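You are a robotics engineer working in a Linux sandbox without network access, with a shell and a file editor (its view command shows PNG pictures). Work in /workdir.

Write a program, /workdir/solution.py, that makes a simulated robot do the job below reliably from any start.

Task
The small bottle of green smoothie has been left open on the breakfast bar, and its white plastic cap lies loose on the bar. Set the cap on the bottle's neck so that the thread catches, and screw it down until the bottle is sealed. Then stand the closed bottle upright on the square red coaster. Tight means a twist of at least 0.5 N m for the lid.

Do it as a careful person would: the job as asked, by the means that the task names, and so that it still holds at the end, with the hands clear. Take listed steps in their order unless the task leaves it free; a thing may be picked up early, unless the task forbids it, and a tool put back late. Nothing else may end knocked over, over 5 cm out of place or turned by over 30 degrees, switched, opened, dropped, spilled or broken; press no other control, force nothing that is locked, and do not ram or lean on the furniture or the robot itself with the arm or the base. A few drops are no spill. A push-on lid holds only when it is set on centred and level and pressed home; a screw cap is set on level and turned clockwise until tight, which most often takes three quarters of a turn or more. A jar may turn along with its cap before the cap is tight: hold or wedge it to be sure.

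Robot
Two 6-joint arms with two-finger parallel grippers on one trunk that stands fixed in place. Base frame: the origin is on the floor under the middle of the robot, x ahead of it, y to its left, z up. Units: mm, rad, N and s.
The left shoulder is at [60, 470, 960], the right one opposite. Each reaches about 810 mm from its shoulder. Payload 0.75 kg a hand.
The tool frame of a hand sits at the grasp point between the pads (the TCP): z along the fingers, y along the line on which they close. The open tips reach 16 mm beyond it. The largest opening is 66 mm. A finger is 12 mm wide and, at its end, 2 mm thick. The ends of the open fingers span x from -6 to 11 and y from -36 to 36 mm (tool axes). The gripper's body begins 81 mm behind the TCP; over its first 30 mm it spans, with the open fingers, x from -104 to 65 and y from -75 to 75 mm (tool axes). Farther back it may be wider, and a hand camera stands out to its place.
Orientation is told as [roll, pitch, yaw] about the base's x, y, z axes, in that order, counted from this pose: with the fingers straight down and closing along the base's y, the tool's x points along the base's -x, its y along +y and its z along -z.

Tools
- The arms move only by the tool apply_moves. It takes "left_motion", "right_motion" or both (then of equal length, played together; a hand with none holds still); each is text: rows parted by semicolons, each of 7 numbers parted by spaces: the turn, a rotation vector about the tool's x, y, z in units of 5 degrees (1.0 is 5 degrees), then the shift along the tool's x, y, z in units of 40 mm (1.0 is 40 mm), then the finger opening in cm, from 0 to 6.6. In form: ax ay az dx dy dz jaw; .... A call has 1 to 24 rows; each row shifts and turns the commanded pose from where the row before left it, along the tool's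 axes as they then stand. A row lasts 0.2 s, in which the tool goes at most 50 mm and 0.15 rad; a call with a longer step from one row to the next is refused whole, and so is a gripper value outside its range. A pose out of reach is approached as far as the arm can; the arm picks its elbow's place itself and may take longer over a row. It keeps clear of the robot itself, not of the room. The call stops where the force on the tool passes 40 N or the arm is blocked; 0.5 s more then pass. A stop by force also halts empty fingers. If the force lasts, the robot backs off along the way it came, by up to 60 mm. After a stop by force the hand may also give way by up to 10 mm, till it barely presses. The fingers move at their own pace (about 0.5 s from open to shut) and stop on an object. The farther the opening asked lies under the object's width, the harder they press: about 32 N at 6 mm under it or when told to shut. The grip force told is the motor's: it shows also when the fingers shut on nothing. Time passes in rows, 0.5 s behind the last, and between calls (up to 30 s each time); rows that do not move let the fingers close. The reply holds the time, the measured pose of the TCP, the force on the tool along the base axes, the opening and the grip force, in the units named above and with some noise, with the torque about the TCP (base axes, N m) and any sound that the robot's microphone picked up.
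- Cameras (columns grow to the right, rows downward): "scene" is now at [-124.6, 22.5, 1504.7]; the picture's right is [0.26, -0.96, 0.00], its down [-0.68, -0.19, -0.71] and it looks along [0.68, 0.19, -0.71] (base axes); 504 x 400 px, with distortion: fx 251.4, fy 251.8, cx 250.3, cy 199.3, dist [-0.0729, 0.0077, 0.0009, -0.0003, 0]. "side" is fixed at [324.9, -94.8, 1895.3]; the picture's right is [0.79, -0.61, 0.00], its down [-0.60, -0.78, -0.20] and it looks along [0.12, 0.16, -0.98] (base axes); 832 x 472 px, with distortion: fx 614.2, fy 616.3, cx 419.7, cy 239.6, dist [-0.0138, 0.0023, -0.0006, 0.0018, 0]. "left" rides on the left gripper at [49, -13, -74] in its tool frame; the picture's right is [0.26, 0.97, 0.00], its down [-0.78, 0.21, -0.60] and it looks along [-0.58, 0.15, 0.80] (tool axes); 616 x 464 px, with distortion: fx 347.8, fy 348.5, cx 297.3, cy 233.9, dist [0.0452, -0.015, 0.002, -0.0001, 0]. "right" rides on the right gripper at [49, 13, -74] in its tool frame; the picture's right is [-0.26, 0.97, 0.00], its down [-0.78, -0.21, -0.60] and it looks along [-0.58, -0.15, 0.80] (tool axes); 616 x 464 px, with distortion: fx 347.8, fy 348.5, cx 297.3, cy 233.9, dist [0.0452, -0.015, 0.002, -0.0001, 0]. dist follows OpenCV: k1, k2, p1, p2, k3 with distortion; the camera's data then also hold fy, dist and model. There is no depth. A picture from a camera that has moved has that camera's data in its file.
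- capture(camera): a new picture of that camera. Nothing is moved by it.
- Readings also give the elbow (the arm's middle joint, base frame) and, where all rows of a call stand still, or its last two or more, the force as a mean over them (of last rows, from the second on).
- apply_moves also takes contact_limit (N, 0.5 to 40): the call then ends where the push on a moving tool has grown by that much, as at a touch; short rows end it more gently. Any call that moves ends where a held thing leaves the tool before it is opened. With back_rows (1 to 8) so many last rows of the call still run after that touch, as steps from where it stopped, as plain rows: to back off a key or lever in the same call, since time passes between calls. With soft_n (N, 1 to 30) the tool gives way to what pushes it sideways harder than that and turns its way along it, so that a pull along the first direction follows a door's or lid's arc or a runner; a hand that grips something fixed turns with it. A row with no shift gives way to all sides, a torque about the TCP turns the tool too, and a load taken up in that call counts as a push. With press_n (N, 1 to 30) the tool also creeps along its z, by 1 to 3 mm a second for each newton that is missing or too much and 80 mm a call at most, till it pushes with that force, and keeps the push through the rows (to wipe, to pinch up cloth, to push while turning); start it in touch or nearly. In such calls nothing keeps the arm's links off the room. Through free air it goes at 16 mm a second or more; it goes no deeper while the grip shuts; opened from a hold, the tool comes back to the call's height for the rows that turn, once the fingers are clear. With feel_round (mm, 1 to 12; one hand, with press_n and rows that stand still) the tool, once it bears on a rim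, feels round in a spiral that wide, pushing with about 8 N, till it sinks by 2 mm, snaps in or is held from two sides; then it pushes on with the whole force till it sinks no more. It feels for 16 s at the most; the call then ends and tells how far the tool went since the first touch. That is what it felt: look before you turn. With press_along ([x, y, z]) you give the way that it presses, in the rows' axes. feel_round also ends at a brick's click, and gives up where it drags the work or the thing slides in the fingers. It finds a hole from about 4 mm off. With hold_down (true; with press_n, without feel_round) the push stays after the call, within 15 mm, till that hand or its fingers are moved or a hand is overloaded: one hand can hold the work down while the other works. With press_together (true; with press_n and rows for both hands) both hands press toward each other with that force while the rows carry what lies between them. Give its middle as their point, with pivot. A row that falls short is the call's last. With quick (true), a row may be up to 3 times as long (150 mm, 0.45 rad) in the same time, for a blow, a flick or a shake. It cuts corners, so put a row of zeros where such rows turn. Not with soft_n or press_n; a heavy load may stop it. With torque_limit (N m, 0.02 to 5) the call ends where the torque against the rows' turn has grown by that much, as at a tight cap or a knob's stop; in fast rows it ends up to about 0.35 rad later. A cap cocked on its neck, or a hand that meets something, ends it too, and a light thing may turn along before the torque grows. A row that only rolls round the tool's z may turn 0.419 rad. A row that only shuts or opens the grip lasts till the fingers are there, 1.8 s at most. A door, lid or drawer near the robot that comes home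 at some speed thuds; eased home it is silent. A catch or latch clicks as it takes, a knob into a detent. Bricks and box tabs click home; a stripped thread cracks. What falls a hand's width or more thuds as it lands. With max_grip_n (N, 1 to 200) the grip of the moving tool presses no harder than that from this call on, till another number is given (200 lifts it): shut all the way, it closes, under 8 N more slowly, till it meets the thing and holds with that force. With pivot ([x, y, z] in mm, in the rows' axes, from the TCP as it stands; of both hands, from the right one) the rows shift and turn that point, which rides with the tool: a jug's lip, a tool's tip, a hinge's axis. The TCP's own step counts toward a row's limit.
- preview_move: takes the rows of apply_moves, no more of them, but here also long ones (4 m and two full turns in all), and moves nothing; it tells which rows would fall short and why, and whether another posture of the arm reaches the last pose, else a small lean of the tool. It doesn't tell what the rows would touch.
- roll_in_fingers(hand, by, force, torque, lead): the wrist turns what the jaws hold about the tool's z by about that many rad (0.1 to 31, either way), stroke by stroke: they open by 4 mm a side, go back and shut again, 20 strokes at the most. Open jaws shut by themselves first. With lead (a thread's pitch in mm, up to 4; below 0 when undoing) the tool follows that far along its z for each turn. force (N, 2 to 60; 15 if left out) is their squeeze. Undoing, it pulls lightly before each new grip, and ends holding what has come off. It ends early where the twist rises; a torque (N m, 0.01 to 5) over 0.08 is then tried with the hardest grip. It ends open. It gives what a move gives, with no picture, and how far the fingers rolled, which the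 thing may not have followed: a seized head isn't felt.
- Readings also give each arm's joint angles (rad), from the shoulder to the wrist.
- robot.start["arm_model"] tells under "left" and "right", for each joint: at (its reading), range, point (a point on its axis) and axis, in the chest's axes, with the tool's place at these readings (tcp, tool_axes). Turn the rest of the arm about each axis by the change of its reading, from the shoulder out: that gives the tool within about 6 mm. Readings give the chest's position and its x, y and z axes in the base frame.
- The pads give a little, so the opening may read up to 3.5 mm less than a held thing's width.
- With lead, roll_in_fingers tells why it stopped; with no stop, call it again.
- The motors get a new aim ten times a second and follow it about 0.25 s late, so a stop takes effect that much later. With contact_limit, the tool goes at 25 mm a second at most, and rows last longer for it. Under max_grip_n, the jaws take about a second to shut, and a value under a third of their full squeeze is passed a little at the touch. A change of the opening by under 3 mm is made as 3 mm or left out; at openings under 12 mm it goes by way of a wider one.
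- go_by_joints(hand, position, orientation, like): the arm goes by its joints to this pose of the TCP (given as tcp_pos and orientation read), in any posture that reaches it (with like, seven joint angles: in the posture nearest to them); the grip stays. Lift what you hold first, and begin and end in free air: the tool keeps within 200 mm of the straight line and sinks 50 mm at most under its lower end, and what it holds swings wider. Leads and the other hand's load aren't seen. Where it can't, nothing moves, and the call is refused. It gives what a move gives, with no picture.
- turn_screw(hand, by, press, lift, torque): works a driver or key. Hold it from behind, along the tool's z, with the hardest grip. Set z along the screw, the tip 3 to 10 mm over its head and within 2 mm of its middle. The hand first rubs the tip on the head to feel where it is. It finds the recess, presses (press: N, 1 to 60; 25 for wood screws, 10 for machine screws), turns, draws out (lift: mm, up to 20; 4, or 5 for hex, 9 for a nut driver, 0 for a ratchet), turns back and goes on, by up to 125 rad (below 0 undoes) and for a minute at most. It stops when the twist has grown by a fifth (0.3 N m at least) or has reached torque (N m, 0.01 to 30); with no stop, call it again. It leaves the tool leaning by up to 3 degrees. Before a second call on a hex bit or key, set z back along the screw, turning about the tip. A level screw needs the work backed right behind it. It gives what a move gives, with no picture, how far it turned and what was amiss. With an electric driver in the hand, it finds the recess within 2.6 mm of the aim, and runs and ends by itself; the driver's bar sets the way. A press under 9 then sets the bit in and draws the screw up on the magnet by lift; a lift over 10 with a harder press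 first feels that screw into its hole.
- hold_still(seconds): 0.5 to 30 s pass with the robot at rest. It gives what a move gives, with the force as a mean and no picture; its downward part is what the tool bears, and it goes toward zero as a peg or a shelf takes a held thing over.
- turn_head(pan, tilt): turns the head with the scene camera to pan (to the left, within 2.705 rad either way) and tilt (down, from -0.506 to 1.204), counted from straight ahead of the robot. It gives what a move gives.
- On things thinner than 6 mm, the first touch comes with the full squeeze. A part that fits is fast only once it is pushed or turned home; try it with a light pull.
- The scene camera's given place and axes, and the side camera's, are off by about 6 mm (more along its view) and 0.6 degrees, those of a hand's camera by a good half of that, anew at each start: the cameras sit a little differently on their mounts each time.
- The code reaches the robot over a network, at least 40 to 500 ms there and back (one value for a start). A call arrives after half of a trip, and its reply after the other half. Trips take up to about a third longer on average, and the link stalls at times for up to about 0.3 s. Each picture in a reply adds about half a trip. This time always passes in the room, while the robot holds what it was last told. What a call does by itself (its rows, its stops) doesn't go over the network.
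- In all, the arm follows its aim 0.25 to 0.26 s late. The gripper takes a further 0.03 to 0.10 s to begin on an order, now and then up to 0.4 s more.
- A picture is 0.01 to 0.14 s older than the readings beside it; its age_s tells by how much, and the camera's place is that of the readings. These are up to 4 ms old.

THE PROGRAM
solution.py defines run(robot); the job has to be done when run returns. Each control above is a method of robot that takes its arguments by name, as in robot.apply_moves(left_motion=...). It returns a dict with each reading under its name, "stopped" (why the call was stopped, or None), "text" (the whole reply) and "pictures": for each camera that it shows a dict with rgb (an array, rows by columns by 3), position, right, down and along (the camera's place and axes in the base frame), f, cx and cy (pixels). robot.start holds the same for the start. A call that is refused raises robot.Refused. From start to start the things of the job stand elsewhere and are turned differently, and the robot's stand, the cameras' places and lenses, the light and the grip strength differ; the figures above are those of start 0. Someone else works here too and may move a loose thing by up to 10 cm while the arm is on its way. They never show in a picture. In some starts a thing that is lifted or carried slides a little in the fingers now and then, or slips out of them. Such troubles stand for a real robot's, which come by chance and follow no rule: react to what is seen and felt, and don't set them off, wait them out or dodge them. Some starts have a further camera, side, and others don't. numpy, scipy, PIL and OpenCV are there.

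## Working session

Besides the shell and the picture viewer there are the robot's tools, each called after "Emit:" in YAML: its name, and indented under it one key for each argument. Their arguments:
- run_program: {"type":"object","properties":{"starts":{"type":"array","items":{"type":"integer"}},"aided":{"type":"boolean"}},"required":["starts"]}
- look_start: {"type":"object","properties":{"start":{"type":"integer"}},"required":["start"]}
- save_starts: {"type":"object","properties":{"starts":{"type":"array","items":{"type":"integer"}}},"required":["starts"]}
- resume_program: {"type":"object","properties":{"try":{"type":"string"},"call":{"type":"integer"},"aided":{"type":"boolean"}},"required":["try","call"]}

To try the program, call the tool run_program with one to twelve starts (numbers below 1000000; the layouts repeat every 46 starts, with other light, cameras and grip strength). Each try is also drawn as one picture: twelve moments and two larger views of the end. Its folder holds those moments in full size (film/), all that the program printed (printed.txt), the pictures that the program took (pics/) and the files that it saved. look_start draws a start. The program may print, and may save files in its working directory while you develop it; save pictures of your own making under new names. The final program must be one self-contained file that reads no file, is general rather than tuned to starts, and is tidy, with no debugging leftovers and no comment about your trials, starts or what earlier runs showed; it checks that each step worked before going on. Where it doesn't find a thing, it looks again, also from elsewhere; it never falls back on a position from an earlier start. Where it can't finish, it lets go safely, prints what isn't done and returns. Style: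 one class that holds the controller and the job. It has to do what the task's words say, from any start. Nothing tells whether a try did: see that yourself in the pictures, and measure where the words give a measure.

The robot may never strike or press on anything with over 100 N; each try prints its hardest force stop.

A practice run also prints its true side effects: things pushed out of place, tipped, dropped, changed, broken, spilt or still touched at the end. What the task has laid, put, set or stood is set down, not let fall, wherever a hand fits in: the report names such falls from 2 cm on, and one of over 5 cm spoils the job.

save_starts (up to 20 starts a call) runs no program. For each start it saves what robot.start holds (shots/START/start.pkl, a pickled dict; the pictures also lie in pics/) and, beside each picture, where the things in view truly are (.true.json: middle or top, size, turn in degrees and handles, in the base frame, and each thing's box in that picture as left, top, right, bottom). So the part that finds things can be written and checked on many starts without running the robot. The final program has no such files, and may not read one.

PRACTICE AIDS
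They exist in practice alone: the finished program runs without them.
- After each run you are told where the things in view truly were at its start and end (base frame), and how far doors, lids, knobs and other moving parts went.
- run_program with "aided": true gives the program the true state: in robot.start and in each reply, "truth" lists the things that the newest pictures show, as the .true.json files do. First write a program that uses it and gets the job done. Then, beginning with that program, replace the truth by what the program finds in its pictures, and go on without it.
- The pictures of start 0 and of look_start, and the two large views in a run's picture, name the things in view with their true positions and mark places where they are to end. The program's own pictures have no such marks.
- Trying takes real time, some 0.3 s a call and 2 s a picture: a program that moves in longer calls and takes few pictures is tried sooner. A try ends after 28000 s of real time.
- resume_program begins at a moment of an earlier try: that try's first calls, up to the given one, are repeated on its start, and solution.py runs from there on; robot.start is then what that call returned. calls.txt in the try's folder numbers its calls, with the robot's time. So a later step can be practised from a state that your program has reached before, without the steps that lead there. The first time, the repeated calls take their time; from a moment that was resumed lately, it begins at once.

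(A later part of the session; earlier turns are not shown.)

```bash
cd /workdir; cat src/20_calib.py src/30_see.py
```

```text
    # ---------------------------------------------------------------- pictures and calibration

    def look(self, camera, learn=True):
        """Takes a picture. A hand's picture also refines the calibration."""
        view = self.make_view(camera, self.robot.capture(camera=camera)["pictures"][camera])
        if learn and camera in HANDS:
            self.learn_from(view)
        return view

    def make_view(self, camera, picture):
        axes = np.array([picture["right"], picture["down"], picture["along"]], float).T
        view = SimpleNamespace(
            camera=camera, rgb=np.asarray(picture["rgb"], np.float32),
            place=np.array(picture["position"], float), axes=Rotation.from_matrix(axes).as_matrix(),
            lens=np.array([[picture["f"], 0, picture["cx"]],
                           [0, picture.get("fy", picture["f"]), picture["cy"]], [0, 0, 1]], float),
            dist=np.array(picture.get("dist", np.zeros(5)), float),
            hidden=np.zeros(picture["rgb"].shape[:2], bool))
        if camera in HANDS:
            view.read, view.tool = (view.place, view.axes), self.reading(camera)
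            view.lines = self.joint_lines(camera, *view.tool)
            view.place, view.axes = self.camera_pose(view, self.flaws[camera])
            view.hidden |= self.finger_mask(view)
        else:
            view.place += self.scene_shift
        for hand in HANDS:
            if hand != camera:
                view.hidden |= self.arm_mask(view, hand)
        return view

    def finger_mask(self, view):
        """Where a hand's own fingers may be in its picture."""
        place, axes = self.tool(view.camera)
        half = self.state[view.camera + "_opening"] / 2
        corners = np.array([(x, half + y, z)
                            for z, xs, ys in ((19, (-9, 12), (-4, 7)), (-35, (-20, 24), (-5, 27)),
                                              (-60, (-25, 30), (-5, 27)))
                            for x in xs for y in ys])
        return silhouette(view, place + corners @ axes.T) | silhouette(view, place + (corners * [1, -1, 1]) @ axes.T)

    def arm_mask(self, view, hand):
        """Where an arm may be in another camera's picture."""
        mask = np.zeros(view.rgb.shape[:2], bool)
        for centre, radius in zip(*self.balls(hand, *self.tool(hand))):
            way = unit(centre - view.place)
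            if way @ view.axes[:, 2] > 0.45:
                mask |= silhouette(view, solid([(0.0, radius + 12)], centre, way))
        return mask

    def camera_pose(self, view, flaws):
        spin, shift = self.distortion(flaws, view.lines)
        place, axes = view.read
        return spin @ (place + axes @ flaws[9:12]) + shift, spin @ axes @ turn(flaws[12:15])

    def stone(self, view):
        """The cells of the map at which a picture shows the bar's dark, mottled stone."""
        points = at(GRID, self.bar)
        pixels = project(view, points)
        seen = (sample(~view.hidden, pixels) > 0.99) & (unit(view.place - points)[..., 2] > 0.33)
        flat = sample(cv2.GaussianBlur(view.rgb, (0, 0), 0.5), pixels)
        shade = np.log(flat[..., 0] + 10)
        across, along = np.gradient(cv2.GaussianBlur(shade, (0, 0), 0.8) - cv2.GaussianBlur(shade, (0, 0), 2.5))
        a, b, c = (cv2.GaussianBlur(part, (0, 0), 1.5) for part in (across ** 2, across * along, along ** 2))
        grain = np.sqrt(np.maximum((a + c) / 2 - np.hypot((a - c) / 2, b), 0))
        mottled = seen & (cv2.medianBlur(np.clip(1e4 * grain, 0, 255).astype(np.uint8), 9) > 60)
        colour = cv2.GaussianBlur(flat, (0, 0), 1.5) + 10
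        dark = mottled & (colour.max(axis=2) < 150)
        if dark.sum() < 500:
            return np.zeros(dark.shape, np.uint8)
        tones = np.log(colour / np.median(colour[dark], axis=0))
        mask = mottled & (tones.max(axis=2) < 0.52) & (np.ptp(tones, axis=2) < 0.24)
        return cv2.morphologyEx(cv2.morphologyEx(mask.astype(np.uint8), cv2.MORPH_CLOSE, disc(5)),
                                cv2.MORPH_OPEN, disc(12))

    def stone_marks(self, view):
        """Distinct spots of the bar's pattern, found in the picture as seen from straight above."""
        corner = view.place[:2] + 200 * unit(view.axes[:2, 2]) - 300
        points = at(corner + np.stack(np.meshgrid(np.arange(600), np.arange(600)), -1), self.bar)
        shade = cv2.GaussianBlur(np.log(sample(view.rgb[..., 0], project(view, points)) + 8), (0, 0), 1.0)
        shade -= cv2.GaussianBlur(shade, (0, 0), 10)
        shade /= np.sqrt(cv2.GaussianBlur(shade * shade, (0, 0), 12) + 0.004)
        spots, looks = cv2.SIFT_create(1500, contrastThreshold=0.03).detectAndCompute(
            np.clip(128 + 55 * shade, 0, 255).astype(np.uint8),
            on_map(cv2.erode(self.stone(view), disc(5)), points))
        if len(spots) < 20:
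            return None
        places = at(corner + [spot.pt for spot in spots], self.bar)
        offsets = view.place - places
        blur = np.hypot(0.2, 0.3 * dot(offsets, offsets) / (view.lens[0, 0] * offsets[:, 2]))
        return SimpleNamespace(places=places, rays=rays(view, project(view, places)), looks=looks, blur=blur)

    def learn_from(self, view):
        """Pairs the view's marks with those of earlier views and fits the arms' flaws anew."""
        view.marks = marks = self.stone_marks(view)
        if marks is None:
            return
        middle = marks.places.mean(axis=0)
        nearest = np.argsort([length(other.marks.places.mean(axis=0) - middle) for other in self.views])
        known = len(self.pairs)
        for hand in HANDS:
            for index in [index for index in nearest if self.views[index].camera == hand][:4]:
                other = self.views[index].marks
                mine, theirs = self.match(marks, other).T
                if len(mine):
                    self.pairs.append(np.c_[np.full(len(mine), len(self.views)), np.full(len(mine), index),
                                            marks.rays[mine], other.rays[theirs],
                                            np.hypot(marks.blur[mine], other.blur[theirs])])
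        self.views.append(view)
        if len(self.pairs) > known:
            self.fit_flaws()

    def match(self, marks, other):
        """Index pairs of marks that show the same spot of the bar."""
        matches = np.array([(best.queryIdx, best.trainIdx)
                            for best, second in cv2.BFMatcher().knnMatch(marks.looks, other.looks, k=2)
                            if best.distance < 0.8 * second.distance], int).reshape(-1, 2)
        matches = matches[length(marks.places[matches[:, 0]] - other.places[matches[:, 1]]) < 120]
        if len(matches) >= 15:
            _, agree = cv2.findHomography(marks.places[matches[:, 0], :2], other.places[matches[:, 1], :2],
                                          cv2.RANSAC, 1.5)
            if agree is not None and agree.sum() >= 15:
                return self.random.permutation(matches[agree.ravel() > 0])[:40]
        return matches[:0]

    def fit_flaws(self):
        """Fits joint offsets, the arms' and cameras' mounts and the bar's height to all paired marks."""
        pairs = np.concatenate(self.pairs)
        spread = np.r_[np.tile([0.02, 0.01, 0.01, 0.05, 0.05, 0.05, 3, 3, 3, 3, 3, 5, 0.006, 0.006, 0.006], 2), 10]
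        centre = np.r_[np.zeros(30), BAR_HEIGHT]

        def unpack(scaled):
            values = centre + scaled * spread
            return {"left": values[:15], "right": values[15:30]}, values[30]

        def misfit(scaled):
            flaws, bar = unpack(scaled)
            poses = [self.camera_pose(view, flaws[view.camera]) for view in self.views]
            places, axes = np.array([pose[0] for pose in poses]), np.array([pose[1] for pose in poses])
            spots = []
            for index, ways in ((pairs[:, 0].astype(int), pairs[:, 2:5]), (pairs[:, 1].astype(int), pairs[:, 5:8])):
                ways = np.einsum("nij,nj->ni", axes[index], ways)
                spots.append(places[index, :2] + ways[:, :2] * ((bar - places[index, 2]) / ways[:, 2])[:, None])
            gaps = (spots[0] - spots[1]) / pairs[:, 8:]
            gaps /= (1 + dot(gaps, gaps) / 4)[:, None] ** 0.25
            return np.r_[0.3 * gaps.ravel(), scaled]

        guess = (np.r_[self.flaws["left"], self.flaws["right"], self.bar] - centre) / spread
        self.flaws, self.bar = unpack(least_squares(misfit, guess, method="lm", ftol=1e-4, max_nfev=600).x)
        for view in self.views:
            view.place, view.axes = self.camera_pose(view, self.flaws[view.camera])


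    # ---------------------------------------------------------------- finding things

    @staticmethod
    def shade(view, colour):
        """How much each pixel has of a colour, from 0 to 1."""
        red, green, blue = cv2.split(view.rgb)
        if colour == "lime":
            lime = np.minimum(green - blue, np.minimum(5 * (green - 0.94 * red), 4 * (red - 0.62 * green)))
            return np.clip(2 * lime / (green + 25), 0, 1)
        if colour == "red":
            return np.clip(2.5 * np.minimum(red - 1.35 * green, 4 * (blue - 0.6 * green)) / (red + 25), 0, 1)
        return view.rgb.min(axis=2) / 255

    def edges(self, view, colour, points, reach):
        """Looks for the rim of a colour within so many pixels of a convex body's outline.

        Returns a function that tells how far the rim lies from the outline of the same body elsewhere.
        """
        pixels = project(view, points)
        hull = cv2.convexHull(pixels.astype(np.float32), returnPoints=False).ravel()
        after = np.roll(hull, -1)
        walked = np.r_[0, np.cumsum(length(pixels[after] - pixels[hull]))]
        stops = np.interp(np.linspace(0, walked[-1], RIM_POINTS, endpoint=False), walked, np.arange(len(walked)))
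        first, second, part = hull[stops.astype(int)], after[stops.astype(int)], (stops % 1)[:, None]
        spots = pixels[first] * (1 - part) + pixels[second] * part
        normals = unit((pixels[second] - pixels[first])[:, ::-1] * [1, -1])
        normals *= np.sign(dot(normals, spots - spots.mean(axis=0)))[:, None]
        offsets = np.arange(-reach - 1.5, reach + 1.6, 0.25)
        profiles = sample(cv2.GaussianBlur(self.shade(view, colour), (0, 0), 0.8),
                          spots[:, None] + offsets[:, None] * normals[:, None])
        drops = profiles[:, :-12] - profiles[:, 12:]
        found = offsets[6:-6][np.argmax(drops * (1 - 0.3 * (offsets[6:-6] / reach) ** 2), axis=1)]
        used = sample(~view.hidden, (spots + found[:, None] * normals)[None])[0] > 0.99
        if colour == "lime":
            # The neck breaks up its upper rim, and its lower rim isn't convex from below.
            upward = normals @ unit(project(view, points + UP) - pixels).mean(axis=0)
            used &= (upward if view.place[2] > points[:, 2].max() else np.abs(upward)) < 0.6
        weak = drops.max(axis=1) < 0.08
        view.dbg.append(((spots + normals * found[:, None])[used & ~weak], pixels))  # DEBUG

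        def gaps(moved):
            moved = project(view, moved)
            return np.where(weak, 99, dot(moved[first] * (1 - part) + moved[second] * part - spots, normals) - found)[used]

        return gaps

    def fit(self, view, parts, pose, guess, spread, reach):
        """Fits the outlines of parts that `pose` puts in place, from about `reach` mm off.

        Returns the pose's parameters and, for each part, the share of its outline that lies on a rim.
        """
        values = guess = np.array(guess, float)
        pixel = view.lens[0, 0] / length(pose(parts[0].outline, guess).mean(axis=0) - view.place)
        allowed = [max(1.5, pixel * part.within) for part in parts]
        for stage in reach * np.array([1, 0.6, 0.3, 0.15]):
            view.dbg = []  # DEBUG
            rims = [self.edges(view, part.colour, pose(part.outline, values), max(2, pixel * max(stage, 1.5 * part.within)))
                    for part in parts]

            def gaps(trial):
                return [rim(pose(part.outline, trial)) / scale for rim, part, scale in zip(rims, parts, allowed)]

            values = least_squares(lambda trial: np.concatenate([*gaps(trial), 1.5 * (trial - guess) / spread]),
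                                   values, loss="cauchy", f_scale=max(stage / 4, 0.4), x_scale=spread).x
        return values, np.array([np.sum(np.abs(gap) < 1) / max(len(gap), RIM_POINTS / 4) for gap in gaps(values)])

    def fit_standing(self, view, parts, foot, spot, reach, angle=0.0):
        """Fits a thing that stands at this height. Returns its spot and how well its worst part shows, from 1 up."""
        values, shares = self.fit(view, parts, lambda points, v: points @ turn(v[2] * UP).T + at(v, foot),
                                  [*spot, angle], np.array([10.0, 10.0, 0.5]), reach)
        self.shares = shares  # DEBUG
        return values[:2], np.min(shares / [part.share for part in parts])

    def fit_cap(self, view, top, axis, spread):
        """Fits the cap near a supposed middle of its top. Returns the true middle, or None."""
        parts = [CAP_TOP._replace(outline=solid(shape, 0.0, axis))
                 for shape in ([(0, TOP_RADIUS)], [(0, TOP_RADIUS), (-1.5, CAP_RADIUS), (-CAP_HEIGHT, CAP_RADIUS)])]
        top, shares = self.fit(view, parts, np.add, top, np.array(spread, float), 7.0)
        self.shares = shares  # DEBUG
        return top if shares.mean() > 0.55 else None

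    def contrast(self, view, part, foot):
        """For each cell, how plainly a view shows a part of a thing that stands there."""
        points = at(GRID, foot + part.outline[:, 2].mean())
        pixels = project(view, points)
        seen = (sample(~view.hidden, pixels) > 0.99) & (unit(view.place - points)[..., 2] > 0.4)
        seen = (seen & (GRID[..., 0] < 850) & (np.abs(GRID[..., 1]) < 550)).astype(np.float32)
        flat = sample(self.shade(view, part.colour), pixels)

        def mean(cells, inner, outer):
            radii = CELL * length(np.indices(disc(outer).shape).T - len(disc(outer)) // 2)
            band = ((radii >= inner) & (radii <= outer)).astype(np.float32)
            cover = cv2.filter2D(seen, -1, band / band.sum())
            return cv2.filter2D(cells * seen, -1, band / band.sum()) / np.maximum(cover, 0.01), cover

        inner, outer, beyond = part.radii
        inside, cover = mean(flat, inner, outer)
        scatter = np.sqrt(np.maximum(mean(flat * flat, inner, outer)[0] - inside * inside, 0))
        return (inside - part.evenness * scatter - mean(flat, beyond, beyond + 5)[0]) * (cover > 0.4)

    def find(self, view, look, foot, near=None):
        """The spot at which a view plainly shows a thing that stands at this height, or None."""
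        parts = LOOKS[look]
        plain = np.array([self.contrast(view, part, foot) / part.contrast for part in parts])
        needed = 1.0 if near is None else np.interp(length(GRID - near), [15, 30, 130, 131], [0.4, 1, 1, 99])
        score = plain[-1] * (plain.min(axis=0) > needed)
        peaks = (score == ndimage.maximum_filter(score, 9)) & (score > 0)
        starts = [(10.0, angle) for angle in np.radians([0, 30, 60])] if look == "coaster" else [(4.0, 0.0)]
        fits = [self.fit_standing(view, parts, foot, spot, *start)
                for spot in GRID[peaks][np.argsort(-score[peaks])[:3]] for start in starts]
        self.tried = [([on_map(p, spot) * q.contrast for p, q in zip(plain, parts)], 0, spot, q) for spot, q in fits]  # DEBUG
        spot, quality = max(fits, key=lambda fit: fit[1] * on_map(ndimage.maximum_filter(score, 3), fit[0]),
                            default=(None, 0))
        return spot if quality > 1 else None

    def note(self, view, name):
        """Notes where a view shows a thing, and for the bottle whether it is capped. Tells if it is shown."""
        looks = [name]
        if name == "bottle":
            # From afar, a loose cap behind the neck looks much like one on it.
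            looks = ["capped bottle", "open bottle"][::1 if self.capped or view.camera in HANDS else -1]
        elif "bottle" in self.spots:
            bottle = solid(BOTTLE_SHAPE, at(self.spots["bottle"], self.foot("bottle")))
            view = SimpleNamespace(**{**vars(view), "hidden": view.hidden | silhouette(view, bottle)})
        for look in looks:
            spot = self.find(view, look, self.foot(name), self.spots.get(name))
            if spot is not None:
                self.spots[name] = spot
                if name == "bottle":
                    self.capped = look == "capped bottle"
                return True
        return False

    def foot(self, name):
        """The height at which a thing stands."""
        if name == "bottle" and "bottle" in self.spots and "coaster" in self.spots:
            return self.bar + COASTER_HEIGHT * (length(self.spots["bottle"] - self.spots["coaster"]) < 45)
        return self.bar

    def bulk(self, name):
        """Points on a cylinder round a thing."""
        radius, height = {**BULK, "coaster": (64.0, COASTER_HEIGHT)}[name]
        return solid([(0.0, radius + 4), (height + 4, radius + 4)], at(self.spots[name], self.bar))
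```

```bash
cd /workdir; cat src/40_plan.py
```

```text
    # ---------------------------------------------------------------- the room round the arms

    def map_bar(self):
        """Maps what stands on the bar: a place is free if some picture shows stone behind it."""
        scene = self.scene
        stone = self.stone(scene)
        inland = self.inland(stone)
        known = np.any([np.zeros_like(scene.hidden)] + [silhouette(scene, self.bulk(name)) for name in self.spots], 0)
        stone |= (sample(known, project(scene, at(GRID, self.bar))) > 0.5) | (inland < 20)
        heights = np.where(inland > 0, TALLEST, 0.0)
        for view, free in [(scene, stone)] + [(view, self.stone(view)) for view in self.views[:8]]:
            free = cv2.erode(free, disc(5))
            for level in np.arange(0, min(TALLEST, view.place[2] - self.bar - 40), VOXEL):
                heights[(self.shadow(view, free, level) > 0) & (heights > level)] = level
        heights = cv2.morphologyEx(heights, cv2.MORPH_OPEN, disc(6))
        self.bare = np.minimum(CELL * ndimage.distance_transform_edt(heights == 0), inland)
        stride = round(VOXEL / CELL)
        columns = ndimage.maximum_filter(heights, stride)[::stride, ::stride, None]
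        free = (np.arange(0, TALLEST + 150, VOXEL) > columns) | (columns == 0)
        self.clearance = VOXEL * ndimage.distance_transform_edt(free)
        self.heights = heights  # DEBUG

    def inland(self, stone):
        """For each cell, how far it lies inside the bar's near and left edges."""
        count, labels = cv2.connectedComponents(stone)
        if count < 2:
            raise RuntimeError("the bar isn't seen")
        top = labels == 1 + np.argmax(np.bincount(labels.ravel())[1:])
        columns, rows = np.flatnonzero(top.any(axis=0)), np.flatnonzero(top.any(axis=1))
        depths = []
        for rim, inward in ((GRID[top.argmax(axis=0)[columns], columns], [1, 0]),
                            (GRID[rows, -1 - top[:, ::-1].argmax(axis=1)[rows]], [0, -1])):
            starts, ends = rim[self.random.integers(len(rim), size=(2, 300))]
            normals = unit((ends - starts)[:, ::-1] * [1, -1])
            normals *= np.sign(normals @ inward)[:, None]
            near = np.abs(dot(rim - starts[:, None], normals[:, None])) < 4
            best = np.argmax(near.sum(axis=1) * (normals @ inward > 0.8))
            # The rim of the top's slab looks like more of the top from outside.
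            outside = max((starts[best] - self.scene.place[:2]) @ normals[best], 0)
            depths.append((GRID - starts[best]) @ normals[best] - outside * SLAB / (self.scene.place[2] - self.bar))
        return np.min(depths, axis=0)

    def shadow(self, view, cells, level):
        """For each cell, what a map holds where the camera looks through it at this level over the bar."""
        scale = (view.place[2] - self.bar) / (view.place[2] - self.bar - level)
        row, column = (view.place[:2] - GRID[0, 0]) / CELL * (1 - scale)
        return cv2.warpAffine(cells, np.array([[scale, 0, column], [0, scale, row]]), cells.shape[::-1],
                              flags=cv2.WARP_INVERSE_MAP | cv2.INTER_NEAREST)

    def balls(self, hand, place, axes, load=None):
        """Centres and radii of balls that cover an arm. The fingers and their load come first."""
        arm = self.posture(hand, place, axes)
        finger = FINGER_BALLS + [0, 5 * OPEN, 0, 0]
        balls = np.r_[finger, finger * [1, -1, 1, 1], LOAD_BALLS[load], HAND_BALLS]
        centres = [place[..., None, :] + balls[:, :3] @ np.swapaxes(axes, -1, -2)]
        for start, end in ((arm.wrist, arm.elbow), (arm.elbow, self.shoulder[hand])):
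            centres.append(start[..., None, :] + (end - start)[..., None, :] * np.linspace(0, 0.85, 7)[:, None])
        return np.concatenate(centres, axis=-2), np.r_[balls[:, 3], np.full(14, ARM_RADIUS)]

    def gap(self, hand, points, spots, other=None):
        """How far points lie from the clutter, from things at these spots and from the other arm."""
        index = np.moveaxis((points - [*GRID[0, 0], self.bar]) / VOXEL, -1, 0)
        gap = ndimage.map_coordinates(self.clearance, index, order=1, mode="nearest")
        for name in spots.keys() & BULK.keys():
            radius, height = BULK[name]
            gap = np.minimum(gap, np.hypot(np.maximum(length(points[..., :2] - spots[name]) - radius, 0),
                                           np.maximum(points[..., 2] - self.bar - height, 0)))
        centres, radii = self.balls(OTHER[hand], *(other or self.tool(OTHER[hand])))
        return np.minimum(gap, (cdist(points.reshape(-1, 3), centres) - radii).min(axis=1).reshape(gap.shape))

    def room(self, hand, frame, touch=None, spots=None, other=None):
        """How many mm a frame has to spare from the joints' limits and from all that the arm mustn't meet.

        The fingers may come near the thing named by `touch`, and near the bar then. `spots` and `other`
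        suppose other places for the things and another frame for the other hand.
        """
        spots = self.spots if spots is None else spots
        frame = np.broadcast_arrays(frame[0], frame[1][..., 0])[0], frame[1]
        arm = self.posture(hand, *frame)
        centres, radii = self.balls(hand, *frame, self.load[hand])
        tips = 2 * len(FINGER_BALLS) + len(LOAD_BALLS[self.load[hand]])
        untouched = {name: spot for name, spot in spots.items() if name != touch}
        gaps = np.concatenate([self.gap(hand, centres[..., :tips, :], untouched, other),
                               self.gap(hand, centres[..., tips:, :], spots, other)], -1) - radii
        heights = (centres[..., 2] - self.bar - radii)[..., tips if touch else 0:]
        return least([gaps.min(axis=-1) - 8, 2 * heights.min(axis=-1) - 12, arm.slack - 28,
                      150 * (arm.bend - 0.27), 150 * (2.12 - arm.bend),
                      150 * (2.85 - np.abs(arm.twist)), 150 * (2.9 - np.abs(arm.roll))])

    def route(self, hand, places, axes, touch):
        """The best way from the first frame to the second, by way of the others, and the room that it lacks."""
        first, second = np.triu_indices(len(places), 1)
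        ways = between((places[first], axes[first]), (places[second], axes[second]),
                       np.linspace(0, 1, 40 if len(places) == 2 else 18))
        wanted = 20.0
        for end in (0, 1):
            there = self.room(hand, (places[end], axes[end]), touch)
            wanted = np.minimum(wanted, there - 2 + 0.1 * length(ways[0] - places[end]))
        arm = self.posture(hand, *ways)
        flips = np.abs(np.diff([arm.twist, arm.roll])).max(axis=(0, 2)) > 1
        lacks, costs = np.zeros((2, len(places), len(places)))
        lacks[first, second] = np.maximum(wanted - self.room(hand, ways, touch), 0).max(axis=1) + 100 * flips
        spins = length(turn_of(axes[first] @ np.swapaxes(axes[second], -1, -2)))
        costs[first, second] = 40 + length(places[first] - places[second]) + 100 * spins
        before = dijkstra(costs + 20 * lacks + 5 * lacks ** 2, directed=False, indices=0, return_predecessors=True)[1]
        stops = [1]
        while stops[0] != 0:
            stops.insert(0, before[stops[0]])
        return [(places[stop], axes[stop]) for stop in stops[1:]], (lacks + lacks.T)[stops[:-1], stops[1:]].max()

    def way(self, hand, goal):
        """Frames that lead to a goal clear of everything. A carried bottle stays upright and low over the bar."""
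        start = self.tool(hand)
        touch = "bottle" if self.load[hand] == "bottle" else None
        ends = np.array([start[0], goal[0]]), np.array([start[1], goal[1]])
        best = self.route(hand, *ends, touch)
        for scatter in (50, 90, 130):
            if best[1] < 3:
                break
            places, axes = between(start, goal, self.random.uniform(0, 1, 600))
            if touch:
                places += at(self.random.normal(0, scatter, (600, 2)), 0)
                axes = turn(self.random.normal(0, 0.4, (600, 1)) * UP) @ axes
                rooms = np.minimum(self.room(hand, (places, axes), touch), on_map(self.bare, places) - 25)
            else:
                places += self.random.normal([0, 0, scatter / 2], scatter, (600, 3))
                axes = turn(self.random.normal(0, scatter / 250, (600, 3))) @ axes
                rooms = self.room(hand, (places, axes))
            vias = np.argsort(-np.minimum(rooms, 24), kind="stable")[:28]
            best = min(best, self.route(hand, np.r_[ends[0], places[vias]], np.r_[ends[1], axes[vias]], touch),
                       key=lambda route: route[1])
        self.lack = best[1]  # DEBUG
        if best[1] > 22:
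            raise RuntimeError(f"the {hand} hand finds no free way")
        return best[0]

    def travel(self, hand, goal):
        self.move(hand, self.way(hand, goal), 30.0)

    # ---------------------------------------------------------------- choosing hands, spots and frames

    def rest(self, hand):
        """A frame beside the arm's base, out of the way and out of the head's view."""
        return self.shoulder[hand] + [160, 70 * np.sign(self.shoulder[hand][1]), 200], FINGERS_DOWN

    def vantage(self, hand, target, name=None, lean=0.3, swing=0.0, roll=0.0):
        """A frame above the things from which a hand's camera sees a point, near these wishes."""
        swings, leans = self.random.normal(0, 0.4, 2000), self.random.uniform(0, 1.1, 2000)
        ahead, distances = self.random.uniform(0.3, 0.8, 2000), self.random.uniform(170, 520, (2000, 1))
        axes = axes_of(self.bearing(hand, target) + swing + swings, leans, roll)
        sights = distances * (axes[..., 2] * np.cos(ahead)[:, None] - axes[..., 0] * np.sin(ahead)[:, None])
        places = target - sights - axes @ CAMERA_PLACE
        others = {other: spot for other, spot in self.spots.items() if other != name}
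        clear = self.gap(hand, target - sights[:, None] * np.linspace(0.25, 0.9, 8)[:, None], others).min(axis=1)
        rooms = least([self.room(hand, (places, axes)), places[:, 2] - self.bar - 165, np.full(2000, 24)])
        best = np.argmax(rooms + 0.5 * np.minimum(clear, 25) - 0.04 * distances[:, 0]
                         - 12 * np.abs(leans - lean) - 8 * np.abs(swings) - 60 * np.maximum(leans + ahead - 0.9, 0))
        if rooms[best] < 0:
            raise RuntimeError(f"the {hand} hand finds no place to look from")
        return places[best], axes[best]

    @staticmethod
    def side_frame(spot, foot, heading, back=0.0, lean=SIDE_LEAN):
        """The frame that holds the bottle from the side, or stands back from it."""
        way = np.stack([np.cos(heading), np.sin(heading)], -1)
        return at(spot - back * way, foot + SIDE_HEIGHT), axes_of(heading, lean)

    @staticmethod
    def cap_frame(spot, foot, heading, lean):
        """The frame that pinches the cap, with the fingertips just over its lower rim."""
        axes = axes_of(heading, lean)
        return at(spot, foot + 3.5 + 6 * np.cos(lean) + 7 * np.sin(lean)) - axes @ PINCH, axes

    def side_room(self, hand, spot):
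        """For each heading, the room that a hand has to come up to the bottle at a spot and lift it."""
        return least([self.room(hand, self.side_frame(spot, self.bar + rise, HEADINGS, back), "bottle",
                                {**self.spots, "bottle": spot}, self.rest(OTHER[hand]))
                      for back, rise in ((0, 0), (0, LIFT), (40, 0), (80, 0))])

    def carry_plan(self, hand, spot):
        """The best headings for a hand to take the bottle and to stand it at a spot."""
        sides = [np.sign(self.posture(hand, *self.side_frame(place, self.bar, HEADINGS)).twist)
                 for place in (self.spots["bottle"], spot)]
        take, put = self.side_room(hand, self.spots["bottle"]), self.side_room(hand, spot)
        if self.holder == hand:
            fingers = self.tool(hand)[1][:, 2]
            take = np.where(np.abs(HEADINGS - np.arctan2(fingers[1], fingers[0])) < 0.07, 30, -999)
        rooms = least(np.broadcast_arrays(take[:, None], put, 30)) - 999 * (sides[0][:, None] != sides[1])
        first, second = np.unravel_index(np.argmax(rooms - np.abs(HEADINGS[:, None] - HEADINGS)), rooms.shape)
        return SimpleNamespace(room=rooms[first, second], hand=hand, take=HEADINGS[first], put=HEADINGS[second])

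    def cap_plan(self, hand, spot):
        """The best lean and headings for a hand to take the cap and to set it on a bottle at a spot."""
        leans = np.radians(np.arange(0, 51, 5))[:, None]
        spots = {**self.spots, "bottle": spot}
        rooms = []
        for name, foot in (("cap", self.bar), ("bottle", self.bar + CAP_SEAT)):
            frames = [self.cap_frame(spots[name], foot + rise, HEADINGS, leans) for rise in (0, 40)]
            room = least([self.room(hand, frame, name, spots, self.rest(OTHER[hand])) for frame in frames])
            rooms.append(least([room, 0 * room + 30]) - 5 * np.abs(HEADINGS - self.bearing(hand, spots[name])))
        by_lean = least([room.max(axis=1) for room in rooms]) - 15 * np.abs(leans[:, 0] - 0.3)
        best = np.argmax(by_lean)
        return SimpleNamespace(room=by_lean[best], hand=hand, lean=leans[best, 0],
                               take=HEADINGS[np.argmax(rooms[0][best])], put=HEADINGS[np.argmax(rooms[1][best])])

    def turn_plan(self, hand, spot):
        """The best headings for one hand's strokes on the cap and for the other hand's hold."""
        best = SimpleNamespace(room=-999)
        frames = [self.cap_frame(spot, self.bar + CAP_SEAT + rise, HEADINGS, 0.0) for rise in (0, 24)]
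        if self.posture(hand, *frames[0]).slack.max() < 30:
            return best
        holds = self.side_room(OTHER[hand], spot)
        for index in np.argsort(-holds)[:6:2]:
            hold = self.side_frame(spot, self.bar, HEADINGS[index])
            rooms = least([self.room(hand, frame, "bottle", {**self.spots, "bottle": spot}, hold) for frame in frames])
            rooms = ndimage.minimum_filter1d(rooms, round(STROKE / np.diff(HEADINGS)[0]) + 1, mode="wrap")
            room = least([rooms.max(), holds[index], 30])
            if room > best.room:
                best = SimpleNamespace(room=room, hand=hand, hold=HEADINGS[index],
                                       start=HEADINGS[np.argmax(rooms)] + STROKE / 2)
        return best

    @staticmethod
    def best_plan(planner, spot):
        return max((planner(hand, spot) for hand in HANDS), key=lambda plan: plan.room)

    def free_spots(self, name):
        """Spots of the bar at which a thing stands clear of the edges and of all else."""
        spots = GRID[::6, ::6].reshape(-1, 2)
        spots = spots[on_map(self.bare, spots) > 42]
        for other in self.spots.keys() - {name}:
            spots = spots[length(spots - self.spots[other]) > (105 if other == "coaster" else 85)]
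        return spots

    def work_spot(self):
        """Where the bottle should stand for what is to be done next, or None if it stands well."""
        here = self.spots["bottle"]
        planners = [self.turn_plan] if self.capped else [self.turn_plan, self.cap_plan]
        if all(self.best_plan(planner, here).room > 0 for planner in planners):
            return None
        spots = self.free_spots("bottle")
        reach = np.min([length(spots - self.shoulder[hand][:2]) for hand in HANDS], axis=0)
        both = np.max([length(spots - self.shoulder[hand][:2]) for hand in HANDS], axis=0) < 740
        choices = [(spots[both & (reach < 480)], planners)]
        if not self.capped:
            choices.append((spots[both & (reach < 620)], [self.cap_plan]))
        for spots, planners in choices:
            if planners == [self.cap_plan] and self.best_plan(self.cap_plan, here).room > 0:
                return None
            best, best_room = None, 0.0
            for spot in self.random.permutation(spots)[:80]:
                rooms = [on_map(self.bare, spot) - 32]
                for planner in [*planners, self.carry_plan]:
                    if least(rooms) > best_room:
                        rooms.append(self.best_plan(planner, spot).room)
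                if least(rooms) > best_room:
                    best, best_room = spot, least(rooms)
            if best is not None:
                return best
        raise RuntimeError("there is no spot at which the hands can work on the bottle")
```

```bash
cd /workdir; cat src/50_job.py
```

```text
    # ---------------------------------------------------------------- looking round

    def make_way(self):
        """Draws the hands back from the bar and aside, and turns the head to the bar."""
        for hand in HANDS:
            place, axes = self.tool(hand)
            rest = self.rest(hand)
            self.move(hand, [(np.r_[rest[0][0], place[1:]], axes), rest], 30.0)
        self.state = self.robot.turn_head(pan=0.0, tilt=0.75)

    def park(self, hand):
        if length(self.tool(hand)[0] - self.rest(hand)[0]) > 40:
            self.travel(hand, self.rest(hand))

    def missing(self):
        """The things that should be in sight and aren't found yet."""
        names = ["bottle", "coaster"] + ["cap"] * (not self.capped and "cap" not in self.load.values())
        return [name for name in names if name not in self.spots]

    def survey(self):
        """Finds the things anew, with the head and, if need be, with the hands."""
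        for hand in HANDS:
            self.park(hand)
        self.scene = self.look("scene")
        self.spots = {}
        self.note_missing(self.scene)
        self.map_bar()
        if not self.views:
            self.calibrate()
            self.survey()
        elif self.missing():
            self.search()

    def note_missing(self, view):
        for name in ("bottle", "coaster", "cap"):
            if name in self.missing():
                self.note(view, name)

    def search(self):
        """Looks over the bar with one hand after the other until all things are found."""
        middle = np.mean([*self.spots.values(), BAR_MIDDLE], axis=0)
        for offset in ((0, 0), (100, 0), (0, 120), (0, -120), (-80, 0)):
            for hand in HANDS:
                self.travel(hand, self.vantage(hand, at(middle + offset, self.bar + 40)))
                self.note_missing(self.look(hand))
                self.park(hand)
                if not self.missing():
                    self.map_bar()
                    return
        raise RuntimeError(f"the {self.missing()[0]} isn't found")

    def calibrate(self):
        """Lets each hand look at the bar in several postures, and moves the head's view into their frame."""
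        middle = np.mean([*self.spots.values(), BAR_MIDDLE], axis=0)
        for hand in HANDS:
            side = np.sign(self.shoulder[hand][1])
            for lean, swing, roll in ((0.1, 0, 0), (0.2, 0, 0.6), (0.2, 0, -0.6), (0.7, 0.5 * side, 0)):
                self.travel(hand, self.vantage(hand, at(middle, self.bar), None, lean, swing, roll))
                self.look(hand)
            self.park(hand)
        shifts = [spot - self.spots[name] for view in self.views for name in self.spots.keys() & LOOKS.keys()
                  for spot in [self.find(view, name, self.bar, self.spots[name])]
                  if spot is not None and length(spot - self.spots[name]) < 35]
        if shifts:
            self.scene_shift += at(np.median(shifts, axis=0), 0.0)

    def locate(self, hand, name, *others):
        """Finds things closely in one picture of a hand's camera. It is a setback if the first has been moved."""
        known = self.spots[name]
        target = at(known, self.foot(name) + (120 if name == "bottle" and not others else 30))
        self.park(OTHER[hand])
        for swing in (0.0, 0.5, -0.5):
            self.travel(hand, self.vantage(hand, target, name, swing=swing))
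            view = self.look(hand)
            if all(self.note(view, thing) for thing in (name, *others)):
                if length(self.spots[name] - known) > 30:
                    raise RuntimeError(f"the {name} has been moved")
                return
        raise RuntimeError(f"the {name} isn't seen at its place")

    # ---------------------------------------------------------------- handling the bottle

    def take_bottle(self, hand, heading):
        """Closes a hand on the standing bottle from the side."""
        self.locate(hand, "bottle")
        spot, foot = self.spots["bottle"], self.foot("bottle")
        self.travel(hand, self.side_frame(spot, foot, heading, 80))
        self.exits[hand] = self.side_frame(spot, foot, heading, 80)
        for back in (80, 50):
            self.creep(hand, self.side_frame(spot, foot, heading, back))
            view = self.look(hand, learn=False)
            seen, quality = self.fit_standing(view, [JUICE], foot, spot, 10.0)
            self.say("side", seen - self.spots["bottle"], quality)  # DEBUG
            if quality < 1 or length(seen - spot) > 20:
                raise RuntimeError("the bottle isn't in front of the fingers")
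            # From the side, only the direction to the bottle is seen well.
            spot = view.place[:2] + unit(seen - view.place[:2]) * length(spot - view.place[:2])
        self.creep(hand, self.side_frame(spot, foot, heading))
        self.load[hand], self.holder = "bottle", hand
        self.grip(hand, 0.0, max_grip_n=200)
        self.hold_height = self.tool(hand)[0][2] - foot
        self.check_grip(hand)

    def check_grip(self, hand):
        """Makes sure by the opening that a hand holds its load."""
        name = self.load[hand]
        if not -6 < self.state[hand + "_opening"] - 2 * BULK[name][0] < 2:
            raise RuntimeError(f"the {name} isn't between the fingers")

    def release_bottle(self):
        """Lowers the bottle where it is, lets go of it and draws the hand back."""
        hand = self.holder
        place, axes = self.tool(hand)
        self.spots["bottle"] = place[:2]
        foot, heading = self.foot("bottle"), np.arctan2(axes[1, 2], axes[0, 2])
        low = at(place[:2], foot + self.hold_height - 2), axes_of(heading, SIDE_LEAN)
        if place[2] > low[0][2] + 4:
            self.settle(hand, low, 3.0, 3)
        self.exits[hand] = self.side_frame(place[:2], foot, heading, 80)
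        self.withdraw(hand)

    def withdraw(self, hand):
        """Opens a hand and takes it back out the way it came."""
        self.grip(hand, OPEN)
        self.load[hand] = None
        self.holder = None if self.holder == hand else self.holder
        if self.exits[hand] is not None:
            self.creep(hand, self.exits[hand], 15.0, 5.0)
            self.exits[hand] = None

    def move_bottle(self, spot):
        """Stands the bottle at a spot. Returns the hand that did it."""
        plan = self.best_plan(self.carry_plan, spot)
        self.say("carry", spot, plan)  # DEBUG
        hand = plan.hand
        if self.holder == OTHER[hand]:
            self.release_bottle()
        if self.holder is None:
            self.take_bottle(hand, plan.take)
        self.park(OTHER[hand])
        place, axes = self.tool(hand)
        self.settle(hand, (at(place[:2], self.bar + self.hold_height + LIFT), axes), 3.0)
        goal = self.side_frame(spot, self.bar + LIFT + self.hold_height - SIDE_HEIGHT, plan.put)
        for corner in self.way(hand, goal):
            for stop in steps(self.tool(hand), corner, 25.0, 0.15):
                self.check_grip(hand)
                self.move(hand, [stop], 12.5)
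        self.settle(hand, goal, 2.0)
        self.check_grip(hand)
        self.release_bottle()
        return hand

    # ---------------------------------------------------------------- handling the cap

    def come_over_cap(self, hand, spot, foot, heading, lean, rise):
        """Brings the open fingers to the cap's sides from above, with a last look on the way."""
        self.exits[hand] = self.cap_frame(spot, foot + rise, heading, lean)
        self.settle(hand, self.exits[hand], 3.0)
        view = self.look(hand)
        seen = self.find(view, "cap", foot, spot)
        if seen is not None and length(seen - spot) > 15:
            raise RuntimeError("the cap has been moved")
        top = self.fit_cap(view, at(spot if seen is None else seen, foot + CAP_HEIGHT), UP, (8, 8, 1.5))
        self.say("over cap", None if top is None else top - at(spot, foot + CAP_HEIGHT), self.shares)  # DEBUG
        if top is None:
            raise RuntimeError("the cap isn't under the fingers")
        self.creep(hand, self.cap_frame(top[:2], top[2] - CAP_HEIGHT, heading, lean), within=1.2)
        return top

    def take_cap(self, hand, heading, lean):
        """Lifts the cap off the bar and notes how it lies in the fingers."""
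        self.locate(hand, "cap")
        self.travel(hand, self.cap_frame(self.spots["cap"], self.bar + 40, heading, lean))
        top = self.come_over_cap(hand, self.spots["cap"], self.bar, heading, lean, 40)
        self.grip(hand, 0.0, max_grip_n=15)
        self.grip(hand, 0.0)
        place, axes = self.tool(hand)
        self.load[hand] = "cap"
        self.held_cap = SimpleNamespace(top=(top - place) @ axes * [1, 0, 1], axis=UP @ axes, lean=lean)
        self.check_grip(hand)
        self.creep(hand, self.exits[hand], 15.0, 5.0)
        self.exits[hand] = None
        self.check_grip(hand)
        del self.spots["cap"]

    def cap_holding(self, spot, foot, heading):
        """The frame that holds the cap level, with its rim at a height over a spot."""
        axes = axes_of(heading, self.held_cap.lean)
        axes = turn(np.cross(axes @ self.held_cap.axis, UP)) @ axes
        return at(spot, foot + CAP_HEIGHT) - axes @ self.held_cap.top, axes

    def lower_cap(self, hand, spot, foot, heading):
        """Lowers the cap from just over a spot until it rests, and lets go of it."""
        self.settle(hand, self.cap_holding(spot, foot + 13, heading), 1.0)
        self.exits[hand] = self.cap_holding(spot, foot + 40, heading)
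        for rise in (9, 4, 0, -2):
            self.move(hand, [self.cap_holding(spot, foot + rise, heading)], 10.0)
            self.say("lower", rise, self.tool(hand)[0] - self.cap_holding(spot, foot + rise, heading)[0])  # DEBUG
        self.withdraw(hand)

    def lay_cap_down(self, hand):
        """Lays the held cap on a free spot of the bar."""
        spots = self.free_spots("cap")
        frames = self.cap_holding(spots, self.bar, self.bearing(hand, spots))
        spot = spots[np.argmax(least([self.room(hand, frames, "cap"), on_map(self.bare, spots) - 40]))]
        self.travel(hand, self.cap_holding(spot, self.bar + 40, self.bearing(hand, spot)))
        self.lower_cap(hand, spot, self.bar, self.bearing(hand, spot))
        self.spots["cap"] = spot

    def aim_at_neck(self, hand):
        """Looks at the held cap and at the neck under it, and notes where both are."""
        self.check_grip(hand)
        view = self.look(hand)
        place, axes = self.tool(hand)
        top = self.fit_cap(view, place + axes @ self.held_cap.top, axes @ self.held_cap.axis, (4, 4, 1.5))
        self.say("in hand", self.held_cap.top, None if top is None else (top - place) @ axes, self.shares)  # DEBUG
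        if top is None:
            raise RuntimeError("the cap doesn't lie level in the fingers")
        self.held_cap.top = (top - place) @ axes
        view.hidden |= silhouette(view, solid([(1, CAP_RADIUS + 1), (-CAP_HEIGHT - 1, CAP_RADIUS + 1)], top))
        spot, quality = self.fit_standing(view, LOOKS["open bottle"], self.foot("bottle"), self.spots["bottle"], 6.0)
        self.say("neck", spot - self.spots["bottle"], self.shares)  # DEBUG
        if quality < 0.8:
            raise RuntimeError("the neck isn't under the cap")
        self.spots["bottle"] = spot

    def set_cap(self):
        """Sets the cap on the bottle's neck, level and centred."""
        plan = self.best_plan(self.cap_plan, self.spots["bottle"])
        self.say("cap", plan)  # DEBUG
        hand, seat = plan.hand, self.foot("bottle") + CAP_SEAT
        self.locate(hand, "bottle")
        self.take_cap(hand, plan.take, plan.lean)
        self.travel(hand, self.cap_holding(self.spots["bottle"], seat + 40, plan.put))
        for rise in (32, 18):
            self.settle(hand, self.cap_holding(self.spots["bottle"], seat + rise, plan.put))
            self.aim_at_neck(hand)
        self.lower_cap(hand, self.spots["bottle"], seat, plan.put)
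        self.capped = True
        self.locate(hand, "bottle")
        if not self.capped:
            raise RuntimeError("the cap doesn't sit on the neck")

    def twist(self, hand):
        """One clockwise stroke on the cap. Returns the highest torque that it met."""
        self.grip(hand, 0.0, max_grip_n=200)
        turned, torque, highest = 0.0, 0.0, 0.0
        while turned < STROKE and torque < TIGHT:
            step = 0.15 if torque < 0.2 else 0.06
            place, axes = self.command[hand]
            self.play(hand, [(place, axes @ turn(step * UP))])
            turned += step
            torque = self.state[hand + "_moment"][2]
            highest = max(highest, torque)
            self.say("twist %.0f" % np.degrees(turned), torque, self.state[hand + "_opening"], self.state[hand + "_contact_force"])  # DEBUG
        return highest

    def tighten(self):
        """One hand holds the bottle while the other screws the cap down."""
        plan = self.best_plan(self.turn_plan, self.spots["bottle"])
        self.say("turn", plan)  # DEBUG
        hand = plan.hand
        self.take_bottle(OTHER[hand], plan.hold)
        top = at(self.spots["bottle"], self.foot("bottle") + CAP_SEAT + CAP_HEIGHT)
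        self.travel(hand, self.cap_frame(top[:2], top[2] - CAP_HEIGHT + 24, plan.start, 0.0))
        for stroke in range(8):
            top = self.come_over_cap(hand, top[:2], top[2] - CAP_HEIGHT, plan.start, 0.0, 0 if stroke else 24)
            self.exits[hand] = self.cap_frame(top[:2], top[2] - CAP_HEIGHT + 24, plan.start, 0.0)
            self.sealed = self.twist(hand) > TIGHT_ENOUGH
            self.grip(hand, OPEN)
            if self.sealed:
                break
        self.exits[hand] = self.tool(hand)[0] + 24 * UP, self.tool(hand)[1]
        self.withdraw(hand)
        if not self.sealed:
            raise RuntimeError("the cap doesn't get tight")

    # ---------------------------------------------------------------- the job

    def serve(self):
        """Stands the bottle on the coaster and looks whether it is there."""
        coaster = self.spots["coaster"]
        hand = min(HANDS, key=lambda hand: length(coaster - self.shoulder[hand][:2]))
        if length(self.spots["bottle"] - coaster) > 14:
            hand = self.move_bottle(coaster)
        self.locate(hand, "bottle", "coaster")
        self.sealed = self.capped
        self.served = self.sealed and length(self.spots["bottle"] - self.spots["coaster"]) <= 14

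    def step(self):
        """Does the next part of the job."""
        for hand in HANDS:
            if self.load[hand] == "cap":
                self.lay_cap_down(hand)
        if self.sealed:
            self.serve()
            return
        spot = self.work_spot()
        if spot is not None:
            self.move_bottle(spot)
        elif self.capped:
            self.tighten()
        else:
            self.set_cap()

    def let_go(self):
        """Draws the hands back from the things. Only a cap that is carried safely stays in its hand."""
        for hand in sorted(HANDS, key=lambda hand: hand == self.holder):
            if hand == self.holder:
                self.release_bottle()
            elif self.exits[hand] is not None or self.state[hand + "_opening"] < 30:
                self.withdraw(hand)

    def work(self):
        self.make_way()
        for _ in range(4):
            try:
                self.let_go()
                self.survey()
                for _ in range(7):
                    self.step()
                    if self.served:
                        for hand in HANDS:
                            self.park(hand)
                        return
            except RuntimeError as setback:
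                self.say("SETBACK", setback)  # DEBUG
```

```bash
cd /workdir; cat dev.py exp.py rl.py tr.py t14.py dv.sh build.sh; ls runs | tail -30
```

```text
import pickle,time,traceback
np.set_printoptions(precision=2,suppress=True,linewidth=190)
NAMES={'cap':'lid','bottle':'smoothie bottle','coaster':'coaster'}
def map_picture(j):
    im=cv2.applyColorMap((255*np.sqrt(j.heights/300)).astype(np.uint8),cv2.COLORMAP_JET); im[j.heights==0]=0
    flat=sample(j.scene.rgb,project(j.scene,at(GRID,j.bar)))[...,::-1].astype(np.uint8)
    im=np.where(j.heights[...,None]>0,im//2+flat//2,flat); im[(j.bare>40)&(j.bare<44)]=(0,255,0); im[(j.bare>0)&(j.bare<3)]=(255,255,255)
    im=np.ascontiguousarray(im)
    for n,p in j.spots.items(): cv2.circle(im,tuple(((p-GRID[0,0])/CELL)[::-1].astype(int)),4,(255,0,255),-1)
    return np.ascontiguousarray(im[::-1,::-1])
class Spy:
    def __init__(s,robot): s.r=robot; s.n=0; s.truth={}; s.start=robot.start; s.Refused=robot.Refused; s.calls=[]
    def __getattr__(s,k):
        def f(**a):
            s.n+=1; out=getattr(s.r,k)(**a)
            t=out.get('truth')
            if t and k=='capture':
                for x in (t if isinstance(t,list) else t.get('things',[])): s.truth[x['name']]=x
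            s.calls.append((s.n,k,a,{q:v for q,v in out.items() if q not in('pictures',)}))
            return out
        return f
class Dev(CapJob):
    quiet=False
    def __init__(s,robot): s.log=[]; s.nd=0; s.lines=[]; super().__init__(Spy(robot))
    def make_view(s,camera,picture):
        s.log.append(dict(cam=camera,pic=picture,read={k:v for k,v in s.state.items() if k not in('pictures','text')},load=dict(s.load),truth=dict(s.robot.truth),call=s.robot.n,flaws={h:f.copy() for h,f in s.flaws.items()},bar=s.bar,spots=dict(s.spots)))
        return super().make_view(camera,picture)
    def save(s):
        pickle.dump((s.robot.start,s.log),open('log.pkl','wb')); pickle.dump((s.flaws,s.bar,s.command,s.jaw),open('cal.pkl','wb')); pickle.dump(s.robot.calls,open('calls.pkl','wb'))
        open('say.txt','w').write('\n'.join(s.lines)+'\n')
    def say(s,*a):
        def f(x):
            if isinstance(x,SimpleNamespace): return ' '.join('%s=%s'%(k,v if isinstance(v,str) else '%.0f'%(v if k=='room' else np.degrees(v))) for k,v in vars(x).items())
            return '%.2f'%x if isinstance(x,float) else str(x)
        s.lines.append('c%d p%d %.0fs '%(s.robot.n,len(s.log)-1,s.state['time_s'])+' '.join(f(x) for x in a))
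        if a[0]=='SETBACK': print(s.lines[-1])
    def true(s,name):
        t=s.robot.truth.get(NAMES[name]); return None if t is None else np.array(t['centre'])
    def travel(s,h,goal):
        super().travel(h,goal); s.say('travel',h,'lack %.0f'%s.lack,goal[0].round(),'err',(s.tool(h)[0]-goal[0]).round())
    def grip(s,h,opening,**k):
        r=super().grip(h,opening,**k); s.say('grip',h,opening,r,s.state[h+'_gripper_force'],s.tool(h)[0]); return r
    def settle(s,h,frame,*a,**k):
        n=s.robot.n; r=super().settle(h,frame,*a,**k); p,R=s.tool(h)
        s.say('settle',h,r,s.robot.n-n,p-frame[0],np.degrees(turn_of(R@frame[1].T)).round(1),s.state[h+'_contact_force']); return r
    def note(s,view,n):
        r=super().note(view,n)
        t=s.true(n); s.say('note',view.camera,n,s.spots[n] if r else 'NOT SEEN','capped' if s.capped else '','' if t is None or not r else 'err %s'%(s.spots[n]-t[:2]))
        return r
    def map_bar(s):
        super().map_bar(); s.nd+=1; cv2.imwrite('d%02d_map.png'%s.nd,map_picture(s)); s.say('map shift',s.scene_shift,'bar %.1f'%s.bar)
def run(robot):
    j=Dev(robot)
    try: j.work()
    except Exception: print(traceback.format_exc()[-900:])
    finally: j.save()
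from fake import *
from mont import mont
from tab2 import things
def replay(run,learn=True,upto=None):
    st,L=pickle.load(open(f'/workdir/runs/{run}/log.pkl','rb'))
    j=Dev(Sim(st,None)); V=[]
    if not learn: j.flaws,j.bar,_,_=pickle.load(open(f'/workdir/runs/{run}/cal.pkl','rb'))
    for l in L[:upto]:
        j.state=l['read']; j.load=l['load']; v=j.make_view(l['cam'],l['pic']); v.state=l['read']; v.truth=l.get('truth'); v.spots=l.get('spots'); V.append(v)
        if learn and l['cam'] in HANDS: j.learn_from(v)
    return j,V
_L={}
def moment(run,i):
    "the job object and the view as they were at picture i (calibration as just after it)"
    if run not in _L: _L[run]=pickle.load(open(f'/workdir/runs/{run}/log.pkl','rb'))
    st,L=_L[run]; j=Dev(Sim(st,None)); l=L[i]; n=L[min(i+1,len(L)-1)]
    j.state=l['read']; j.load=l['load']; j.flaws=n['flaws']; j.bar=n['bar']; j.spots=dict(l['spots'])
    v=j.make_view(l['cam'],l['pic']); v.truth=n['truth']; return j,v
def crop(v,pts,size=200,pad=1.6,shade=None,dbg=None):
    if pts is None: c=np.array(v.rgb.shape[1::-1])/2; s=v.rgb.shape[1]
    else: px=project(v,pts); c=(px.max(0)+px.min(0))/2; s=pad*np.ptp(px,axis=0).max()
    k=size/s
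    M=np.array([[k,0,size/2-k*c[0]],[0,k,size/2-k*c[1]]])
    src=v.rgb[...,::-1] if shade is None else np.dstack([shade*255]*3)
    src=src.astype(np.uint8).copy(); src[v.hidden,0]=np.minimum(255,src[v.hidden,0].astype(int)+70)
    im=cv2.warpAffine(src,M,(size,size),flags=cv2.INTER_CUBIC)
    for d in ([] if dbg is None else dbg if isinstance(dbg,list) else [dbg]):
        cv2.polylines(im,[cv2.convexHull(np.round((d[1]@M[:,:2].T+M[:,2])*16).astype(np.int32))],True,(255,0,255),1,shift=4)
        for p in d[0]: cv2.circle(im,tuple(np.round(p@M[:,:2].T+M[:,2]).astype(int)),1,(0,0,255),-1)
    return im
import pickle,sys
def tr(run,a,b,names=('lid','smoothie bottle')):
    C=pickle.load(open(f'/workdir/runs/{run}/calls.pkl','rb'))
    for n,k,ar,o in C:
        if a<=n<=b:
            t=o.get('truth') or []
            h='left' if 'left_motion' in ar else 'right'
            print(n,k[:5],h[0],'|',' '.join('%s %s y%d t%s'%(x['name'][:3],x['centre'],x.get('yaw',0),x.get('tilt')) for x in t if x['name'] in names),'|',o.get(h+'_tcp_pos'),o.get(h+'_contact_force'),o.get(h+'_opening'),(o.get('stopped') or '')[:60], [l for l in o.get('text','').split('\n') if 'sound' in l.lower() or 'heard' in l.lower()] or '')
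if __name__=='__main__': tr(sys.argv[1],int(sys.argv[2]),int(sys.argv[3]))
from rl import *
import os
def aims(runs):
    for run in runs:
        if run not in _L: moment(run,0)
        for i,l in enumerate(_L[run][1]):
            if l['cam'] in HANDS and l['load'][l['cam']]=='cap': yield run,i
from rl import _L
if __name__=='__main__':
    ims=[]
    for run,i in (('018_start1',17),('018_start2',17),('018_start4',18),('018_start5',17),('018_start3',13),('018_start6',16)):
        j,v=moment(run,i); v.hidden[:]=False; ims.append(crop(v,None,616)[76:540])
    mont(ims,'tmp/m.png',3)
#!/bin/bash
cd /workdir; cat dev.py ${1:-exp.py} > tmp/x.py; ./build.sh tmp/x.py
#!/bin/bash
cd /workdir; cat src/*.py $1 > solution.py; python3 -m py_compile solution.py
003_start0
004_start0
005_start0
006_start0
007_start0
008_start0
009_start0
010_start0
011_start0
012_start0
012_start2
012_start3
013_start0
013_start11
013_start12
013_start21
013_start23
013_start3
013_start6
013_start7
014_start0
015_start0
016_start0
017_start0
018_start1
018_start2
018_start3
018_start4
018_start5
018_start6
```

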